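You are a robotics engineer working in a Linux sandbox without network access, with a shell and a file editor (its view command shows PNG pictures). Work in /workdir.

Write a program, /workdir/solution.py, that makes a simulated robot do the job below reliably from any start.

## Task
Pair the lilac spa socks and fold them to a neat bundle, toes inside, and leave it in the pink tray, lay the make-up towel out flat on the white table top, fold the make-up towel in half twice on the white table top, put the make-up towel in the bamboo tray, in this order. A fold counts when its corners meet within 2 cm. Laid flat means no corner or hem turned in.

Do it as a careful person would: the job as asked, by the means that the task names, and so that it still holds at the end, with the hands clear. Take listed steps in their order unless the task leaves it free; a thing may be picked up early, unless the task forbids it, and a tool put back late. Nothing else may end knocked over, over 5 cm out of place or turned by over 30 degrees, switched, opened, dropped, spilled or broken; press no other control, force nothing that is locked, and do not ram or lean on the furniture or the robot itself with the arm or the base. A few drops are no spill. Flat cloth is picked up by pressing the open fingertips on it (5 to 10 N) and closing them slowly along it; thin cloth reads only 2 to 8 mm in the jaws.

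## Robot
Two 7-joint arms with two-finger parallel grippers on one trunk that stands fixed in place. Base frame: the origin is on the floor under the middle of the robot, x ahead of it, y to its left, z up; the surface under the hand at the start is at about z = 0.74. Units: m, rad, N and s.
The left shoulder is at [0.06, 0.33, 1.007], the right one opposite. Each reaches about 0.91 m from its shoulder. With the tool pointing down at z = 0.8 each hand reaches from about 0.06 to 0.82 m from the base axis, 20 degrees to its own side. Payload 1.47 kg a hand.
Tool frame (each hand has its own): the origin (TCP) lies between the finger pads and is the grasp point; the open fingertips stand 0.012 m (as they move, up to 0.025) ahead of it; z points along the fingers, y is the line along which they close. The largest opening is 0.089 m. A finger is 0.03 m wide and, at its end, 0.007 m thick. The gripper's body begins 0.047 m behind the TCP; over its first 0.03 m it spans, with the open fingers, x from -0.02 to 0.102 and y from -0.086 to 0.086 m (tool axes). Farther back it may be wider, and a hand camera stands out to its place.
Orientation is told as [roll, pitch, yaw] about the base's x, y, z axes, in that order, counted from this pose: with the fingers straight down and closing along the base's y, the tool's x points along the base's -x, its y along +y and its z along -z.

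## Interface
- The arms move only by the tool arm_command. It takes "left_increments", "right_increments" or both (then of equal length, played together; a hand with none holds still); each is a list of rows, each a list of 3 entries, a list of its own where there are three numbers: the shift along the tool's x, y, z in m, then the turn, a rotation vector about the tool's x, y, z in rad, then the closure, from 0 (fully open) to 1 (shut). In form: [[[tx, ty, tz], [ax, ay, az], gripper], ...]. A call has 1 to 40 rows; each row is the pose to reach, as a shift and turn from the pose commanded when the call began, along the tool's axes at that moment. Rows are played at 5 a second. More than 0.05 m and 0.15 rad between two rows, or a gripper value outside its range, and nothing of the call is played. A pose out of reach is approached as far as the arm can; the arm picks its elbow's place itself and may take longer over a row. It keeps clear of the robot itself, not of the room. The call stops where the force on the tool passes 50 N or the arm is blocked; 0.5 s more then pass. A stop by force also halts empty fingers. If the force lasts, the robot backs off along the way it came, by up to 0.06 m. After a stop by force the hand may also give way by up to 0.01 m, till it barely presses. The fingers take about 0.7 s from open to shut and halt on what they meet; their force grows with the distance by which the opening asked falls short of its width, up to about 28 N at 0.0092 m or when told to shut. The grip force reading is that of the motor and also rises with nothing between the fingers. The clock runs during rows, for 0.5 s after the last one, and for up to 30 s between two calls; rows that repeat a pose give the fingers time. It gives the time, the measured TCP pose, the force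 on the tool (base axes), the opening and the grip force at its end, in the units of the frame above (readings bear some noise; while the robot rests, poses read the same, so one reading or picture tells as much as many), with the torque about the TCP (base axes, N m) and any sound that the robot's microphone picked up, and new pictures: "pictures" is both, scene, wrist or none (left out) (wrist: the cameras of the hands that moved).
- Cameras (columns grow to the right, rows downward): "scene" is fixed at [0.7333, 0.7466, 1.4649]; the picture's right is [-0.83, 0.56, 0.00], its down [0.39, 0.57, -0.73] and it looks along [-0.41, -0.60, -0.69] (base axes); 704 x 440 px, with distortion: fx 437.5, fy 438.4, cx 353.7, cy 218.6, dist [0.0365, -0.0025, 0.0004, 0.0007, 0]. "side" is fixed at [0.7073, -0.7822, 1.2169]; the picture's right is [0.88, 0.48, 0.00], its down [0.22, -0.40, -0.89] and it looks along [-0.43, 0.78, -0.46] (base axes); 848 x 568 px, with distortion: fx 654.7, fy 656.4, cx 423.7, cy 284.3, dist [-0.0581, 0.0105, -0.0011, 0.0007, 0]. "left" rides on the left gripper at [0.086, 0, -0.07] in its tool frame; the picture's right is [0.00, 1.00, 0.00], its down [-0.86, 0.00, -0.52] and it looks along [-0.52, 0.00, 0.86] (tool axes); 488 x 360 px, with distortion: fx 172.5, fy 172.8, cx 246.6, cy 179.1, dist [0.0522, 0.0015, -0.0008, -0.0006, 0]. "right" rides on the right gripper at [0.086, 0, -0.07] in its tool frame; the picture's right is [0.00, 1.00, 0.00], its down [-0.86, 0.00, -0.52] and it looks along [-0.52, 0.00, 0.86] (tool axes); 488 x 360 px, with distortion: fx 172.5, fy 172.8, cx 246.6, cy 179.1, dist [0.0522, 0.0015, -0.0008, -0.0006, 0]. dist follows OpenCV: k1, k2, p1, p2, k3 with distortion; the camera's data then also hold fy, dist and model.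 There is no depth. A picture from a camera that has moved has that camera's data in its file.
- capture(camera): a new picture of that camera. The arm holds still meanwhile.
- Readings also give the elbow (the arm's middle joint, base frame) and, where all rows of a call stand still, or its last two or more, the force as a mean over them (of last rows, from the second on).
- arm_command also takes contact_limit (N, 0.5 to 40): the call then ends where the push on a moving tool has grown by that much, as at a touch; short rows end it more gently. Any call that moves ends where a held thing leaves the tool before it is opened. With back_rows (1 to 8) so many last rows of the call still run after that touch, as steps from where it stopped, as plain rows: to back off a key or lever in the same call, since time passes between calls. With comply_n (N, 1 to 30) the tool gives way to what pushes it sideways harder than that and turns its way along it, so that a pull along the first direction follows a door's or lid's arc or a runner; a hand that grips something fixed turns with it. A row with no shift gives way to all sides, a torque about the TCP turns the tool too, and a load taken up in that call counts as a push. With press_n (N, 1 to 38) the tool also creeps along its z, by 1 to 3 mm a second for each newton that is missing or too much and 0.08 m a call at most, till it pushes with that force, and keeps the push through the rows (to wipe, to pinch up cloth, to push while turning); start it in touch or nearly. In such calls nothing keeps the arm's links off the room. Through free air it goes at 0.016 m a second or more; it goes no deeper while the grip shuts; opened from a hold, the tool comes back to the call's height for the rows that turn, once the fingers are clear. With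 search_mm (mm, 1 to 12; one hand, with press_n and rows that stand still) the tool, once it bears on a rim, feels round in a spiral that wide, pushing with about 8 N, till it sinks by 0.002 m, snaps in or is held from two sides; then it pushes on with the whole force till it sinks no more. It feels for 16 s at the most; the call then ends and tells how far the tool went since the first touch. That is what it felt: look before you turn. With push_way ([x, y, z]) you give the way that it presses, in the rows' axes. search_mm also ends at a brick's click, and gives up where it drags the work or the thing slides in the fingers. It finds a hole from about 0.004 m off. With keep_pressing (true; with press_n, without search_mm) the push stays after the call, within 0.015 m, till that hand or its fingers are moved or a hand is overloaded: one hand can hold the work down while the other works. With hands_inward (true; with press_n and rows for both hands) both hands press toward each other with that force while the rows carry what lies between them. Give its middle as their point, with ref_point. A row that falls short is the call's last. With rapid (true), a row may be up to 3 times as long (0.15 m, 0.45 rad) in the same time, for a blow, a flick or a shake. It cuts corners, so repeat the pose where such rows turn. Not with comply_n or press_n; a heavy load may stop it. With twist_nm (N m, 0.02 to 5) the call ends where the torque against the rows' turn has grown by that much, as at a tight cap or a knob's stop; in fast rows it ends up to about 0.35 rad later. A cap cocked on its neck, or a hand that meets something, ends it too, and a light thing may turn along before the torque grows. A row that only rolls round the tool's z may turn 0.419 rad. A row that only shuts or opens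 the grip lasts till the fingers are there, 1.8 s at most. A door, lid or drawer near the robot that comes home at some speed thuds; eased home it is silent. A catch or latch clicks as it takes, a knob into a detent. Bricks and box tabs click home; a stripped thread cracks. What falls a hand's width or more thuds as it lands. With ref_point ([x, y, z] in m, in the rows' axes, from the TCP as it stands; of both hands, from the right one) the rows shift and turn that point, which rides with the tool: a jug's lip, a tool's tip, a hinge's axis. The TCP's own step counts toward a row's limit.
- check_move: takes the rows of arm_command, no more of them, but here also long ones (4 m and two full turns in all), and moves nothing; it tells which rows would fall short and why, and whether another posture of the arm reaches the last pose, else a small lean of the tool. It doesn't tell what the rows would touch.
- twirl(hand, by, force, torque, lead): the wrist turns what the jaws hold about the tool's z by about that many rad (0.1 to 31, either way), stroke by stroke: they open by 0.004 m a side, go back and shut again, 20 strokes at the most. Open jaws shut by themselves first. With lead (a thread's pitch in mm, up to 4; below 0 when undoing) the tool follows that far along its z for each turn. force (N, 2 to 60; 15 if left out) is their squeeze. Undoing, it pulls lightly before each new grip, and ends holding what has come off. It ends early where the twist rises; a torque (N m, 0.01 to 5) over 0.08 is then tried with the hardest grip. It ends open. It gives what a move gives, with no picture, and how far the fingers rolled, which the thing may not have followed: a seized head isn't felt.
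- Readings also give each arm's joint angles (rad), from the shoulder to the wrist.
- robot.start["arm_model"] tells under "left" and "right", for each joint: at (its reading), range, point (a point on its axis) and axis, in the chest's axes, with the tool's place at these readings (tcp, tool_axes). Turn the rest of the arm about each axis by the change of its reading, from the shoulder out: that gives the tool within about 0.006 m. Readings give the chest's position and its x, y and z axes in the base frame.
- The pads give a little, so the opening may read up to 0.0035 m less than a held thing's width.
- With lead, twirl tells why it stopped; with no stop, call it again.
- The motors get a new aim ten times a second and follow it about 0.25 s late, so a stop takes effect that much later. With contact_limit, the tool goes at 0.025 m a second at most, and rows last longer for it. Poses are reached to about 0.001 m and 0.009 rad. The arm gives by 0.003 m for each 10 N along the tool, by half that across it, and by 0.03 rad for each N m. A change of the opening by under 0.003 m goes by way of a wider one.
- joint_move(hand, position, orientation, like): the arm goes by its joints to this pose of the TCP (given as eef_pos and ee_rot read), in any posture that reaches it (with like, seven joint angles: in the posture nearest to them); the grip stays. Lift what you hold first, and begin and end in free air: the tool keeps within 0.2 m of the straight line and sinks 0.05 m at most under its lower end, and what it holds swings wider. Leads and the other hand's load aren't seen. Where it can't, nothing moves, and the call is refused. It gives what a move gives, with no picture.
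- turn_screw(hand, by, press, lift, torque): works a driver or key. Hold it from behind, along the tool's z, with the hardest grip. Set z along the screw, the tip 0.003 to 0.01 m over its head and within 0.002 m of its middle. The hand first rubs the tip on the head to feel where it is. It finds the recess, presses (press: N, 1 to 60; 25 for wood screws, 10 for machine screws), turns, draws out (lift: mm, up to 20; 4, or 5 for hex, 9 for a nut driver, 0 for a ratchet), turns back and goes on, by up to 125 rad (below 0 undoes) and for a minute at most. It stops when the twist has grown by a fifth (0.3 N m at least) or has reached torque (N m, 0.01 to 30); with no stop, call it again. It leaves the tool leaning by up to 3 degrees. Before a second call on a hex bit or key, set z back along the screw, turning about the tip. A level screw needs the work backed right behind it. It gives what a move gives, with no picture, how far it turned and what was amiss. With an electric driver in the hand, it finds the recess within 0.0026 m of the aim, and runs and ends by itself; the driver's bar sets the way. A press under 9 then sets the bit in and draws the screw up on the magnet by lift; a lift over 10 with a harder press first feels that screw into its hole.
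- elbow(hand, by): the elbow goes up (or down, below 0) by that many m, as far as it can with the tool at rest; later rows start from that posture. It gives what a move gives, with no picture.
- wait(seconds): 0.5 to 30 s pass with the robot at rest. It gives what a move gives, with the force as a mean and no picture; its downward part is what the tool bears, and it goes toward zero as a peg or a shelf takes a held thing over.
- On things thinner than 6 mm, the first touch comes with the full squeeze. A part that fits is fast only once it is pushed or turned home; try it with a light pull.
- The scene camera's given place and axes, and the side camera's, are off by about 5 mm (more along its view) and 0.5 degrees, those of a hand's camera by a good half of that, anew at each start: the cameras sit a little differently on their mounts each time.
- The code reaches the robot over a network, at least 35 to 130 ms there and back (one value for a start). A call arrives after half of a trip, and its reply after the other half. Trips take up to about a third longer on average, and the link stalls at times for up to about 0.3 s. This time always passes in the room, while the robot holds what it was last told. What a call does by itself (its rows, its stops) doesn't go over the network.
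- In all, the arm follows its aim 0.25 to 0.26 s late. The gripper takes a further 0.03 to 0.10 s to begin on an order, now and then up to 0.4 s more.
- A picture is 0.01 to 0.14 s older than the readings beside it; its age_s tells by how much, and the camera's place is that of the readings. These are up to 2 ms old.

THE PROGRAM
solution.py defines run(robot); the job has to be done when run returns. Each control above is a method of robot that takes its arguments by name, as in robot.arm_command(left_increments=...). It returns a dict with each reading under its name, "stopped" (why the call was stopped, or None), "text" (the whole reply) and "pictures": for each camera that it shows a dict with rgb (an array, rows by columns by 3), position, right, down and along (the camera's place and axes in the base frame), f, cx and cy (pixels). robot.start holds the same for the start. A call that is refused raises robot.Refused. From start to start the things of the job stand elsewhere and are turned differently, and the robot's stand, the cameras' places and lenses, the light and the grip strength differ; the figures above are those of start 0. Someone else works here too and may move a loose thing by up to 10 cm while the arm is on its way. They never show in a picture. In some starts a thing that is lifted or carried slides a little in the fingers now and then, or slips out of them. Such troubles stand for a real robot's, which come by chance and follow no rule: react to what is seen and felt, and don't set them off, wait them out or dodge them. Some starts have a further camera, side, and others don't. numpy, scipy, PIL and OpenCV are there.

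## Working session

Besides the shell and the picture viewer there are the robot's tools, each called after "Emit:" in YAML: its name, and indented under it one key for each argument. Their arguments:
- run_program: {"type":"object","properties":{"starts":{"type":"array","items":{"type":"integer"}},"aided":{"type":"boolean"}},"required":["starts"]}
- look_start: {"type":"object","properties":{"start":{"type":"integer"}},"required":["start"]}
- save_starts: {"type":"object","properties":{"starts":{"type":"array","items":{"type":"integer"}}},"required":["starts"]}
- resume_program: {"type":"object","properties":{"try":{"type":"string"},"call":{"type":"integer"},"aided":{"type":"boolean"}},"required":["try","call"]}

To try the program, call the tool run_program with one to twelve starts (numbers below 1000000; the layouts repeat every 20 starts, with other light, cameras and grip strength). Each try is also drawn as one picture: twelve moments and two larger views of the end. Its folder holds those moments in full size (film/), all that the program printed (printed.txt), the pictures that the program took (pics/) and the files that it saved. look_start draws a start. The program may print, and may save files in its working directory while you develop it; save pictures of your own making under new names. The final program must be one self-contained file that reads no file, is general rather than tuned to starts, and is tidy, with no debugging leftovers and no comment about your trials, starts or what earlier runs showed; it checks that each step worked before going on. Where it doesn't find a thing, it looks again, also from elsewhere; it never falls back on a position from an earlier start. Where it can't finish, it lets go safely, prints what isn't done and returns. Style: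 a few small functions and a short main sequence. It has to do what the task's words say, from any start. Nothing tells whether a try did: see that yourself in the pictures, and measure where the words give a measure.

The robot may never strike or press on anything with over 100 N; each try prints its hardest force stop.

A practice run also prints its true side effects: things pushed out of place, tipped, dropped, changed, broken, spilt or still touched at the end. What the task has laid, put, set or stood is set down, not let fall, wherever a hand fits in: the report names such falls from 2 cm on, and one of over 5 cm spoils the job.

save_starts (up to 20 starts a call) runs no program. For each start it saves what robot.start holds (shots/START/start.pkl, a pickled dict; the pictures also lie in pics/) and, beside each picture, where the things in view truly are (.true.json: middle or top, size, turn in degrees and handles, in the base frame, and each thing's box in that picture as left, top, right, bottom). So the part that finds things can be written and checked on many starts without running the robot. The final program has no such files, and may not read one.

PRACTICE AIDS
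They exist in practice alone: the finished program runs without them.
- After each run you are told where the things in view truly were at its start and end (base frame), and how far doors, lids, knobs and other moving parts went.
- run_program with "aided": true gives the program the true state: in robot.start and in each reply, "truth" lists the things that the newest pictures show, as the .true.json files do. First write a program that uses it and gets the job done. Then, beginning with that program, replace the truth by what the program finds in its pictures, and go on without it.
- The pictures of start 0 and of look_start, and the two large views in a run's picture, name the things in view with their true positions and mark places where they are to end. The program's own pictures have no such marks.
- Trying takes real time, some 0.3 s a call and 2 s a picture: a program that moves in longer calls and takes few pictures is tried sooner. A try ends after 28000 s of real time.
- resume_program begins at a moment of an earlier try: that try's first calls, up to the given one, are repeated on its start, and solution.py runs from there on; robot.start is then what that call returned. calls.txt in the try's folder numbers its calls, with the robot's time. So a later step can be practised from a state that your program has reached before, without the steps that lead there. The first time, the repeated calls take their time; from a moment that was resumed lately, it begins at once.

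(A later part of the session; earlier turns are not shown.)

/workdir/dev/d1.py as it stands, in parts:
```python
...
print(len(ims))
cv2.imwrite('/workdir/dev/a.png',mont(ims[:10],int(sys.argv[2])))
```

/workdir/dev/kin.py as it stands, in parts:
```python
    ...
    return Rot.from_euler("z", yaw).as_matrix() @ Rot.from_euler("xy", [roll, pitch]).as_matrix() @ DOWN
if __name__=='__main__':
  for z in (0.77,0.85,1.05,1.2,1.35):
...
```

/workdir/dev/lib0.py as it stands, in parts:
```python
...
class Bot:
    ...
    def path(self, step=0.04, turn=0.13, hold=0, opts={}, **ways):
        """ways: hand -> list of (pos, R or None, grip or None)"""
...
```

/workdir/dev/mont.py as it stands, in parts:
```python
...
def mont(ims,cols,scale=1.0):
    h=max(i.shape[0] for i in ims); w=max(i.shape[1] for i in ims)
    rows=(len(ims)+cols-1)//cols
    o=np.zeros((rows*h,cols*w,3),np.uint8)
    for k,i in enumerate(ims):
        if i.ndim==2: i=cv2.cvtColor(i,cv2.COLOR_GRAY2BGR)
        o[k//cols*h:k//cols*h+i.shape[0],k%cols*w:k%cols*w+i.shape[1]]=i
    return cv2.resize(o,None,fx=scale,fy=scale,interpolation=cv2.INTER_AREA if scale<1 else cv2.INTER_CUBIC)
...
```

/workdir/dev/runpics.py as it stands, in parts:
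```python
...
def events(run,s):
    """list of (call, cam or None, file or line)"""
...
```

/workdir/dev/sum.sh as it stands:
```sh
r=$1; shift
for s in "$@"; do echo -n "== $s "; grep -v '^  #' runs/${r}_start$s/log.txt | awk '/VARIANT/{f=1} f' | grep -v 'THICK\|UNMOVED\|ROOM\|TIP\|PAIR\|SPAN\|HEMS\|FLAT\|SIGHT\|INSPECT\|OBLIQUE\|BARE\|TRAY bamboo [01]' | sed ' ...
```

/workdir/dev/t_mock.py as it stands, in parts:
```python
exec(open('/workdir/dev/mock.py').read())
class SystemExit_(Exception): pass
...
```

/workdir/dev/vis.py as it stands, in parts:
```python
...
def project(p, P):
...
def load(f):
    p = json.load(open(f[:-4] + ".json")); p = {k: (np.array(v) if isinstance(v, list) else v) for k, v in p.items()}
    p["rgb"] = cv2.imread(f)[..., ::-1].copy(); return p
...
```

Emit:
run_program:
  starts: [161,168,170,171,173,175,176,178,164,165,167,179]
  aided: true

```text
start 161: the program ran to its end; ended at 719 s after 433 calls; force stops 0; side effects: none; picture: runs/018_start161/film.png
truly, at the start (base frame, m): pink tray top [0.357, 0.403, 0.746], turned -109.0 degrees; lilac spa sock middle [0.535, 0.038, 0.743]; lilac spa sock middle [0.373, 0.011, 0.743]; make-up towel middle [0.355, -0.297, 0.761]; white table top top [0.584, -0.1, 0.74], turned -90.0 degrees; bamboo tray top [0.772, 0.425, 0.746], turned -84.0 degrees; pink tray middle [0.357, 0.403, 0.757], turned -109.0 degrees
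truly, at the end (base frame, m): pink tray top [0.357, 0.403, 0.746], turned -109.0 degrees; lilac spa sock middle [0.398, -0.593, 0.79]; lilac spa sock middle [0.339, 0.469, 0.77]; make-up towel middle [0.781, 0.418, 0.759]; white table top top [0.584, -0.1, 0.74], turned -90.0 degrees; bamboo tray top [0.772, 0.425, 0.746], turned -84.0 degrees; folded blue t-shirt middle [0.388, -0.584, 0.769], turned -89.0 degrees
True

start 168: the program ran to its end; ended at 823 s after 471 calls; force stops 0; side effects: none; picture: runs/018_start168/film.png
truly, at the start (base frame, m): pink tray top [0.37, 0.374, 0.746], turned -96.0 degrees; lilac spa sock middle [0.324, 0.071, 0.743]; lilac spa sock middle [0.584, 0.1, 0.743]; make-up towel middle [0.362, -0.248, 0.761]; white table top top [0.584, -0.05, 0.74], turned -90.0 degrees; bamboo tray top [0.755, 0.486, 0.746], turned -91.0 degrees; pink tray middle [0.37, 0.374, 0.757], turned -96.0 degrees; folded blue t-shirt middle [0.388, -0.534, 0.769], turned -89.0 degrees
truly, at the end (base frame, m): pink tray top [0.37, 0.374, 0.746], turned -96.0 degrees; lilac spa sock middle [0.318, 0.465, 0.776]; lilac spa sock middle [0.411, -0.594, 0.801]; make-up towel middle [0.397, -0.017, 0.751]; white table top top [0.584, -0.05, 0.74], turned -90.0 degrees; bamboo tray top [0.755, 0.486, 0.746], turned -91.0 degrees
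capped

start 170: the program ran to its end; ended at 730 s after 451 calls; force stops 0; side effects: none; picture: runs/018_start170/film.png
truly, at the start (base frame, m): pink tray top [0.35, 0.438, 0.746], turned -88.0 degrees; lilac spa sock middle [0.341, 0.145, 0.743]; lilac spa sock middle [0.585, 0.097, 0.743]; make-up towel middle [0.422, -0.197, 0.762]; white table top top [0.634, 0.0, 0.74], turned -90.0 degrees; bamboo tray top [0.619, 0.475, 0.746], turned -90.0 degrees; bamboo tray middle [0.619, 0.475, 0.757], turned -90.0 degrees; pink tray middle [0.35, 0.438, 0.757], turned -88.0 degrees
truly, at the end (base frame, m): pink tray top [0.35, 0.438, 0.746], turned -88.0 degrees; lilac spa sock middle [0.314, 0.467, 0.768]; lilac spa sock middle [0.413, -0.597, 0.794]; make-up towel middle [0.635, 0.464, 0.764]; white table top top [0.634, 0.0, 0.74], turned -90.0 degrees; folded blue t-shirt middle [0.438, -0.484, 0.769], turned -89.0 degrees; folded grey t-shirt middle [0.455, -0.479, 0.749], turned -91.0 degrees
True

start 171: the program ran to its end; ended at 798 s after 474 calls; force stops 0; side effects: none; picture: runs/018_start171/film.png
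truly, at the start (base frame, m): pink tray top [0.315, 0.428, 0.746], turned -95.0 degrees; lilac spa sock middle [0.584, 0.079, 0.742]; lilac spa sock middle [0.573, 0.105, 0.744]; make-up towel middle [0.332, -0.243, 0.761]; white table top top [0.584, -0.05, 0.74], turned -90.0 degrees; bamboo tray top [0.569, 0.425, 0.746], turned -90.0 degrees; pink tray middle [0.315, 0.428, 0.757], turned -95.0 degrees
truly, at the end (base frame, m): pink tray top [0.315, 0.428, 0.746], turned -95.0 degrees; lilac spa sock middle [0.394, -0.596, 0.801]; lilac spa sock middle [0.31, 0.466, 0.761]; make-up towel middle [0.584, 0.42, 0.765]; white table top top [0.584, -0.05, 0.74], turned -90.0 degrees; bamboo tray top [0.569, 0.425, 0.746], turned -90.0 degrees; folded blue t-shirt middle [0.388, -0.534, 0.769], turned -89.0 degrees; folded grey t-shirt middle [0.405, -0.529, 0.749], turned -91.0 degrees
True

start 173: the program ran to its end; ended at 785 s after 465 calls; force stops 0; side effects: none; picture: runs/018_start173/film.png
truly, at the start (base frame, m): pink tray top [0.371, 0.422, 0.746], turned -86.0 degrees; lilac spa sock middle [0.423, 0.071, 0.743]; lilac spa sock middle [0.584, 0.036, 0.743]; make-up towel middle [0.407, -0.253, 0.761]; white table top top [0.634, -0.05, 0.74], turned -90.0 degrees; bamboo tray top [0.619, 0.425, 0.746], turned -90.0 degrees; pink tray middle [0.371, 0.422, 0.757], turned -86.0 degrees; folded blue t-shirt middle [0.438, -0.534, 0.769], turned -89.0 degrees; folded grey t-shirt middle [0.455, -0.529, 0.749], turned -91.0 degrees
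truly, at the end (base frame, m): pink tray top [0.371, 0.422, 0.746], turned -86.0 degrees; lilac spa sock middle [0.314, 0.472, 0.768]; lilac spa sock middle [0.409, -0.597, 0.794]; make-up towel middle [0.63, 0.414, 0.762]; white table top top [0.634, -0.05, 0.74], turned -90.0 degrees; bamboo tray top [0.619, 0.425, 0.746], turned -90.0 degrees; folded blue t-shirt middle [0.438, -0.534, 0.769], turned -89.0 degrees; folded grey t-shirt middle [0.455, -0.529, 0.749], turned -91.0 degrees
True

start 175: the program ran to its end; ended at 717 s after 429 calls; force stops 0; side effects: none; picture: runs/018_start175/film.png
truly, at the start (base frame, m): pink tray top [0.32, 0.311, 0.746], turned -92.0 degrees; lilac spa sock middle [0.534, -0.043, 0.742]; lilac spa sock middle [0.574, 0.002, 0.744]; make-up towel middle [0.315, -0.356, 0.761]; white table top top [0.584, -0.15, 0.74], turned -90.0 degrees; bamboo tray top [0.764, 0.478, 0.746], turned -105.0 degrees; pink tray middle [0.32, 0.311, 0.757], turned -92.0 degrees
truly, at the end (base frame, m): pink tray top [0.32, 0.311, 0.746], turned -92.0 degrees; lilac spa sock middle [0.344, 0.487, 0.759]; lilac spa sock middle [0.351, 0.473, 0.766]; make-up towel middle [0.773, 0.478, 0.759]; white table top top [0.584, -0.15, 0.74], turned -90.0 degrees; bamboo tray top [0.764, 0.478, 0.746], turned -105.0 degrees; bamboo tray middle [0.764, 0.478, 0.757], turned -105.0 degrees; pink tray middle [0.32, 0.311, 0.757], turned -92.0 degrees
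True

start 176: the program ran to its end; ended at 833 s after 466 calls; force stops 0; side effects: none; picture: runs/018_start176/film.png
truly, at the start (base frame, m): pink tray top [0.315, 0.375, 0.746], turned -89.0 degrees; lilac spa sock middle [0.324, 0.034, 0.743]; lilac spa sock middle [0.583, 0.028, 0.743]; make-up towel middle [0.349, -0.314, 0.761]; white table top top [0.584, -0.1, 0.74], turned -90.0 degrees; bamboo tray top [0.578, 0.378, 0.746], turned -93.0 degrees; pink tray middle [0.315, 0.375, 0.757], turned -89.0 degrees; bamboo tray middle [0.578, 0.378, 0.757], turned -93.0 degrees
truly, at the end (base frame, m): pink tray top [0.315, 0.375, 0.746], turned -89.0 degrees; lilac spa sock middle [0.316, 0.456, 0.761]; lilac spa sock middle [0.407, -0.591, 0.796]; make-up towel middle [0.506, -0.106, 0.743]; white table top top [0.584, -0.1, 0.74], turned -90.0 degrees; bamboo tray top [0.578, 0.378, 0.746], turned -93.0 degrees
capped

start 178: the program ran to its end; ended at 778 s after 471 calls; force stops 0; side effects: none; picture: runs/018_start178/film.png
truly, at the start (base frame, m): pink tray top [0.301, 0.375, 0.746], turned -89.0 degrees; lilac spa sock middle [0.534, 0.033, 0.743]; lilac spa sock middle [0.374, -0.007, 0.743]; make-up towel middle [0.327, -0.312, 0.761]; white table top top [0.584, -0.1, 0.74], turned -90.0 degrees; bamboo tray top [0.577, 0.383, 0.746], turned -92.0 degrees; bamboo tray middle [0.577, 0.383, 0.757], turned -92.0 degrees; pink tray middle [0.301, 0.375, 0.757], turned -89.0 degrees; folded blue t-shirt middle [0.388, -0.584, 0.769], turned -89.0 degrees
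truly, at the end (base frame, m): pink tray top [0.301, 0.375, 0.746], turned -89.0 degrees; lilac spa sock middle [0.411, -0.59, 0.792]; lilac spa sock middle [0.308, 0.456, 0.772]; make-up towel middle [0.597, 0.371, 0.763]; white table top top [0.584, -0.1, 0.74], turned -90.0 degrees; folded blue t-shirt middle [0.388, -0.584, 0.769], turned -89.0 degrees
True

start 164: the program ran to its end; ended at 570 s after 330 calls; force stops 0; side effects: none; picture: runs/018_start164/film.png
truly, at the start (base frame, m): pink tray top [0.379, 0.394, 0.746], turned -92.0 degrees; lilac spa sock middle [0.336, 0.062, 0.743]; lilac spa sock middle [0.614, 0.103, 0.743]; make-up towel middle [0.384, -0.246, 0.761]; white table top top [0.634, -0.05, 0.74], turned -90.0 degrees; bamboo tray top [0.619, 0.425, 0.746], turned -90.0 degrees; pink tray middle [0.379, 0.394, 0.757], turned -92.0 degrees; bamboo tray middle [0.619, 0.425, 0.757], turned -90.0 degrees
truly, at the end (base frame, m): pink tray top [0.379, 0.394, 0.746], turned -92.0 degrees; lilac spa sock middle [0.315, 0.464, 0.773]; lilac spa sock middle [0.436, -0.613, 0.793]; make-up towel middle [0.613, 0.414, 0.761]; white table top top [0.634, -0.05, 0.74], turned -90.0 degrees; bamboo tray top [0.618, 0.425, 0.746], turned -90.0 degrees; bamboo tray middle [0.618, 0.425, 0.757], turned -90.0 degrees; pink tray middle [0.379, 0.394, 0.757], turned -92.0 degrees; folded blue t-shirt middle [0.438, -0.534, 0.769], turned -89.0 degrees; folded grey t-shirt middle [0.455, -0.529, 0.749], turned -91.0 degrees
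True

start 165: the program ran to its end; ended at 758 s after 414 calls; force stops 0; side effects: spa towel is still touched; picture: runs/018_start165/film.png
truly, at the start (base frame, m): pink tray top [0.332, 0.287, 0.746], turned -92.0 degrees; lilac spa sock middle [0.373, -0.049, 0.743]; lilac spa sock middle [0.584, -0.047, 0.743]; make-up towel middle [0.348, -0.364, 0.762]; white table top top [0.584, -0.15, 0.74], turned -90.0 degrees; bamboo tray top [0.574, 0.326, 0.746], turned -91.0 degrees; pink tray middle [0.332, 0.287, 0.757], turned -92.0 degrees; bamboo tray middle [0.574, 0.326, 0.757], turned -91.0 degrees
truly, at the end (base frame, m): pink tray top [0.332, 0.288, 0.746], turned -92.0 degrees; lilac spa sock middle [0.349, 0.471, 0.755]; lilac spa sock middle [0.404, -0.614, 0.792]; make-up towel middle [0.506, -0.14, 0.744]; white table top top [0.584, -0.15, 0.74], turned -90.0 degrees; bamboo tray top [0.574, 0.326, 0.746], turned -91.0 degrees; green t-shirt middle [0.712, -0.59, 0.785]; bamboo tray middle [0.574, 0.326, 0.757], turned -91.0 degrees; folded grey t-shirt middle [0.405, -0.629, 0.749], turned -91.0 degrees; folded blue t-shirt middle [0.388, -0.634, 0.769], turned -89.0 degrees; pink tray middle [0.332, 0.288, 0.757], turned -92.0 degrees
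capped

start 167: the program ran to its end; ended at 733 s after 418 calls; force stops 0; side effects: spa towel is still touched; picture: runs/018_start167/film.png
truly, at the start (base frame, m): pink tray top [0.372, 0.402, 0.746], turned -102.0 degrees; lilac spa sock middle [0.286, 0.047, 0.743]; lilac spa sock middle [0.564, 0.059, 0.743]; make-up towel middle [0.37, -0.296, 0.762]; white table top top [0.584, -0.1, 0.74], turned -90.0 degrees; bamboo tray top [0.77, 0.42, 0.746], turned 123.0 degrees; pink tray middle [0.372, 0.402, 0.757], turned -102.0 degrees
truly, at the end (base frame, m): pink tray top [0.372, 0.402, 0.746], turned -102.0 degrees; lilac spa sock middle [0.317, 0.461, 0.771]; lilac spa sock middle [0.438, -0.595, 0.795]; make-up towel middle [0.428, -0.045, 1.281]; white table top top [0.584, -0.1, 0.74], turned -90.0 degrees; bamboo tray top [0.77, 0.42, 0.746], turned 123.0 degrees
capped

start 179: the program ran to its end; ended at 807 s after 478 calls; force stops 0; side effects: none; picture: runs/018_start179/film.png
truly, at the start (base frame, m): pink tray top [0.452, 0.338, 0.746], turned -124.0 degrees; lilac spa sock middle [0.584, -0.031, 0.743]; lilac spa sock middle [0.423, -0.034, 0.743]; make-up towel middle [0.38, -0.348, 0.762]; white table top top [0.634, -0.15, 0.74], turned -90.0 degrees; bamboo tray top [0.813, 0.493, 0.746], turned 33.0 degrees; pink tray middle [0.452, 0.338, 0.757], turned -124.0 degrees; folded blue t-shirt middle [0.438, -0.634, 0.769], turned -89.0 degrees; folded grey t-shirt middle [0.455, -0.629, 0.749], turned -91.0 degrees
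truly, at the end (base frame, m): pink tray top [0.452, 0.338, 0.746], turned -124.0 degrees; lilac spa sock middle [0.406, -0.593, 0.796]; lilac spa sock middle [0.313, 0.481, 0.757]; make-up towel middle [0.498, -0.111, 0.743]; white table top top [0.634, -0.15, 0.74], turned -90.0 degrees; bamboo tray top [0.813, 0.493, 0.746], turned 33.0 degrees; green t-shirt middle [0.762, -0.59, 0.785]; pink tray middle [0.452, 0.338, 0.757], turned -124.0 degrees; folded grey t-shirt middle [0.455, -0.629, 0.749], turned -91.0 degrees; folded blue t-shirt middle [0.438, -0.634, 0.769], turned -89.0 degrees
capped
```

```bash
cd /workdir; S="161 168 170 171 173 175 176 178 164 165 167 179"; sh dev/sum.sh 018 $S | cut -c1-1100
cat > dev/ins.py <<'E'
# ins.py run cols which(fresh|stow|all) view(0 top,1 diag,2 low) starts...
import sys; sys.path.insert(0,'/workdir/dev')
from vis import *; from mont import mont; from runpics import *
def items(run,starts):
    for s in starts:
        L=[]; prev='fresh'; fold=''
        for n,c,l in events(run,s):
            if c=='left': L.append(l)
            elif c: side=l
            elif l.startswith('FOLD'): prev='fresh'; fold=l[5:].strip().replace('0.0','').replace(' ','')
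            elif l.startswith('SIDE'): prev=l.split()[1]
            elif l.startswith('INSPECT'):
                centre,pt,inw,low=eval(l[8:]); yield dict(s=s,n=n,prev=prev,fold=fold,centre=np.array(centre),pt=np.array(pt),inw=np.array(inw),low=low,pics=L[-3:] if low else L[-2:],side=side)
def fin(i,t):
    i=(255*(i/255.)**0.65).astype('u1'); i=cv2.addWeighted(i,2,cv2.GaussianBlur(i,(0,0),3),-1,0); cv2.putText(i,t,(5,15),0,0.5,(255,0,0),1); return i
def rect(p,o,inw,z,a,b,res):
    A,B=np.meshgrid(np.arange(*a,res),np.arange(*b,res),indexing='ij'); P=o+A[...,None]*inw+B[...,None]*np.array([-inw[1],inw[0]])
    u,v=project(p,np.dstack([P,np.full(A.shape,z)])); return cv2.remap(p['rgb'][...,::-1].copy(),u.astype('f4'),v.astype('f4'),cv2.INTER_CUBIC)
if __name__=='__main__':
    ims=[]; view=int(sys.argv[4])
    for d in items(sys.argv[1],sys.argv[5:]):
        if sys.argv[3]!='all' and (d['prev']=='fresh')!=(sys.argv[3]=='fresh') or view>=len(d['pics']): continue
        p=load(d['pics'][view]); t=f"{d['s']} #{d['n']} {d['fold'] if d['prev']=='fresh' else d['prev']}{'' if d['low'] else ' T'}"
        if view==0:
            i=rect(p,d['pt'],d['inw'],0.75+0.006*(not d['low']),(-0.04,0.19),(-0.035,0.265),0.001)[:230,:300]; cv2.line(i,(10,22),(30,22),(0,0,255),2)
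        else:
            u,v=project(p,np.array([*(d['pt']+0.02*d['inw']),0.75])); i=cv2.resize(cv2.getRectSubPix(np.ascontiguousarray(p['rgb'][...,::-1]),(150,105),(float(u),float(v)-15)),None,fx=2,fy=2,interpolation=cv2.INTER_CUBIC)
        ims.append(fin(i,t))
    print(len(ims)); cv2.imwrite('/workdir/dev/a.png',mont(ims,int(sys.argv[2])))
E
python dev/ins.py 018 6 fresh 0 $S
```

```text
== 161 VARIANT|18 0 0.032 0.217 0.196 0.75|M|77 0 0.1232 0.446 0.299 0.92|98 0 0.1296 0.452 0.298 0.96|124 1 0.0654 0.299 0.225 0.97|FOLD (0.034, 0.015)|161 2 0.0336 0.225 0.154 0.96|SIDE B55/3/0 0|190 V 0.0323 0.218 0.161 0.92|SIDE B55/3/25 1|218 V 0.0289 0.219 0.153 0.86|231 0 0.029 0.219 0.153 0.86|M|313 0 0.1253 0.444 0.299 0.94|334 0 0.1288 0.45 0.298 0.96|360 1 0.0655 0.294 0.231 0.96|FOLD (0.026, 0.015)|396 2 0.0341 0.226 0.152 0.99|SIDE B70/3/0 0|TRAY bamboo end [0.772 0.424] 0.0 0.226 0.162 0.94|
== 168 VARIANT|18 0 0.0324 0.212 0.205 0.75|M|90 0 0.1259 0.446 0.3 0.94|111 0 0.1194 0.452 0.277 0.95|132 0 0.1281 0.447 0.298 0.96|159 1 0.0668 0.298 0.23 0.97|FOLD (0.026, 0.015)|196 2 0.0364 0.228 0.178 0.9|SIDE B55/3/25 0|224 V 0.03 0.208 0.197 0.73|SIDE ruined 1|236 0 0.0299 0.207 0.198 0.73|M|296 0 0.0637 0.45 0.252 0.56|M|MISHAP the fingers caught no cloth|350 0 0.0779 0.5 0.249 0.63|M|410 0 0.1259 0.447 0.296 0.95|437 1 0.0657 0.297 0.229 0.97|FOLD (0.042, 0.015)|
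== 170 VARIANT|19 0 0.0337 0.217 0.203 0.76|M|77 0 0.1176 0.442 0.299 0.89|98 0 0.1279 0.45 0.3 0.95|124 1 0.0673 0.309 0.238 0.92|FOLD (0.042, 0.015)|160 2 0.0348 0.238 0.16 0.91|SIDE B70/3/0 0|190 V 0.035 0.226 0.158 0.98|SIDE B55/6/0 1|219 V 0.0315 0.227 0.166 0.84|SIDE ruined 2|231 0 0.0316 0.227 0.166 0.84|M|291 0 0.0529 0.442 0.21 0.57|M|351 0 0.1275 0.456 0.296 0.94|377 1 0.0644 0.302 0.225 0.95|FOLD (0.034, 0.012)|414 2 0.0337 0.224 0.158 0.95|SIDE B45/3/12 0|TRAY bamboo end [0.62  0.476] 0.0 0.218 0.154 0.9|
== 171 VARIANT|17 0 0.0317 0.205 0.199 0.78|M|76 0 0.1212 0.452 0.302 0.89|97 0 0.1312 0.457 0.301 0.96|123 1 0.0658 0.299 0.227 0.97|FOLD (0.034, 0.012)|160 2 0.035 0.228 0.16 0.96|SIDE B55/6/0 0|189 V 0.0315 0.219 0.159 0.9|SIDE B45/3/12 1|217 V 0.0296 0.217 0.156 0.87|230 0 0.0296 0.217 0.157 0.87|M|MISHAP the fingers caught no cloth|295 0 0.0781 0.52 0.261 0.58|M|354 0 0.1278 0.454 0.305 0.92|375 0 0.1306 0.456 0.3 0.95|401 1 0.0672 0.298 0.231 0.98|FOLD (0.034, 0.015)|437 2 0.0341 0.228 0.154 0.97|SIDE B55/3/0 0|TRAY bamboo end [0.572 0.42 ] 0.0 0.216 0.163 0.87|
== 173 VARIANT|18 0 0.0335 0.211 0.207 0.77|M|89 0 0.1277 0.452 0.3 0.94|116 1 0.0674 0.296 0.234 0.97|FOLD (0.034, 0.015)|152 2 0.0351 0.227 0.162 0.95|SIDE B45/3/12 0|181 V 0.0309 0.222 0.161 0.86|SIDE B55/3/0 1|210 V 0.0303 0.216 0.162 0.87|222 0 0.0303 0.216 0.161 0.87|M|305 0 0.0646 0.44 0.273 0.54|M|365 0 0.1288 0.451 0.302 0.95|392 1 0.0658 0.297 0.228 0.97|FOLD (0.026, 0.015)|429 2 0.0349 0.227 0.161 0.96|SIDE B55/3/25 0|TRAY bamboo end [0.62  0.424] 0.0 0.213 0.155 0.94|
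== 175 VARIANT|19 0 0.0328 0.212 0.206 0.75|M|102 0 0.1319 0.458 0.301 0.96|128 1 0.0679 0.302 0.232 0.97|FOLD (0.026, 0.015)|164 2 0.0348 0.229 0.155 0.98|SIDE B55/3/0 0|193 V 0.033 0.219 0.16 0.94|SIDE B55/3/25 1|222 V 0.0301 0.214 0.155 0.91|235 0 0.0301 0.214 0.155 0.91|M|308 0 0.1249 0.455 0.304 0.9|329 0 0.1313 0.457 0.303 0.95|355 1 0.0676 0.301 0.232 0.97|FOLD (0.042, 0.015)|392 2 0.0358 0.226 0.164 0.97|SIDE B70/3/0 0|TRAY bamboo end [0.764 0.476] 0.0 0.231 0.156 0.97|
== 176 VARIANT|18 0 0.0335 0.237 0.198 0.71|M|79 0 0.1281 0.452 0.295 0.96|105 1 0.063 0.296 0.22 0.97|FOLD (0.042, 0.015)|142 2 0.0333 0.22 0.159 0.95|SIDE B55/3/25 0|170 V 0.0274 0.205 0.151 0.89|SIDE B70/3/0 1|199 V 0.0291 0.211 0.162 0.86|SIDE ruined 2|211 0 0.0291 0.211 0.16 0.86|M|MISHAP the towel has been moved|282 0 0.0463 0.385 0.25 0.48|M|MISHAP the fingers caught no cloth|334 0 0.0561 0.49 0.22 0.52|M|MISHAP the fingers caught no cloth|387 0 0.0736 0.507 0.253 0.57|M|448 0 0.1235 0.449 0.298 0.92|
== 178 VARIANT|18 0 0.0342 0.221 0.214 0.73|M|90 0 0.1255 0.453 0.295 0.94|111 0 0.1283 0.453 0.298 0.95|137 1 0.0656 0.296 0.229 0.97|FOLD (0.034, 0.012)|174 2 0.0346 0.229 0.158 0.96|SIDE B70/3/0 0|204 V 0.0314 0.22 0.157 0.91|SIDE B55/6/0 1|232 V 0.0298 0.214 0.154 0.9|244 0 0.0298 0.214 0.155 0.9|M|328 0 0.0888 0.441 0.299 0.67|349 0 0.1231 0.448 0.294 0.93|371 0 0.1292 0.452 0.298 0.96|398 1 0.0663 0.294 0.233 0.97|FOLD (0.034, 0.015)|434 2 0.0341 0.23 0.155 0.96|SIDE B45/3/12 0|TRAY bamboo end [0.58 0.38] 0.0 0.214 0.159 0.89|
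== 164 VARIANT|18 0 0.0327 0.211 0.204 0.76|M|101 0 0.1029 0.437 0.294 0.8|MISHAP the cloth slipped from the fingers|124 0 0.0275 0.226 0.166 0.74|M|182 0 0.1249 0.45 0.293 0.95|203 0 0.1291 0.454 0.298 0.95|229 1 0.0657 0.304 0.225 0.96|FOLD (0.034, 0.015)|265 2 0.033 0.225 0.155 0.95|SIDE B55/6/0 0|294 V 0.0319 0.218 0.156 0.94|SIDE B45/3/12 1|TRAY bamboo end [0.612 0.42 ] 0.0 0.221 0.163 0.89|
== 165 VARIANT|18 0 0.0347 0.234 0.206 0.72|M|101 0 0.1261 0.453 0.299 0.93|127 1 0.0676 0.302 0.23 0.97|FOLD (0.026, 0.015)|164 2 0.0349 0.23 0.156 0.97|SIDE B45/3/12 0|194 V 0.0308 0.211 0.178 0.82|SIDE ruined 1|206 0 0.031 0.211 0.179 0.82|M|MISHAP no long hem of the towel shows|274 0 0.0358 0.456 0.112 0.7|M|357 0 0.1275 0.452 0.301 0.94|378 0 0.1267 0.455 0.3 0.93|399 0 0.1274 0.455 0.296 0.94|
== 167 VARIANT|18 0 0.0337 0.22 0.208 0.74|M|101 0 0.0556 0.479 0.217 0.53|M|163 0 0.1209 0.448 0.3 0.9|184 0 0.1268 0.452 0.297 0.95|210 1 0.0627 0.296 0.217 0.98|FOLD (0.042, 0.015)|247 2 0.0323 0.218 0.154 0.96|SIDE B55/3/0 0|277 V 0.0304 0.213 0.155 0.92|SIDE B55/3/25 1|305 V 0.0282 0.208 0.164 0.82|SIDE ruined 2|318 0 0.0282 0.209 0.164 0.82|M|MISHAP no long hem of the towel shows|389 0 0.0361 0.255 0.209 0.68|
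== 179 VARIANT|19 0 0.0292 0.196 0.194 0.77|M|100 0 0.1136 0.443 0.29 0.89|121 0 0.1167 0.444 0.276 0.95|142 0 0.1087 0.445 0.257 0.95|164 0 0.1241 0.443 0.294 0.95|185 0 0.1257 0.445 0.292 0.97|211 1 0.0628 0.29 0.224 0.97|FOLD (0.034, 0.012)|247 2 0.0335 0.222 0.155 0.97|SIDE B55/3/25 0|277 V 0.0275 0.213 0.145 0.89|SIDE B70/3/0 1|306 V 0.0288 0.209 0.151 0.91|318 0 0.0288 0.208 0.15 0.92|M|395 0 0.1072 0.417 0.299 0.86|417 0 0.0768 0.514 0.239 0.63|M|477 0 0.1228 0.449 0.291 0.94|
18
```

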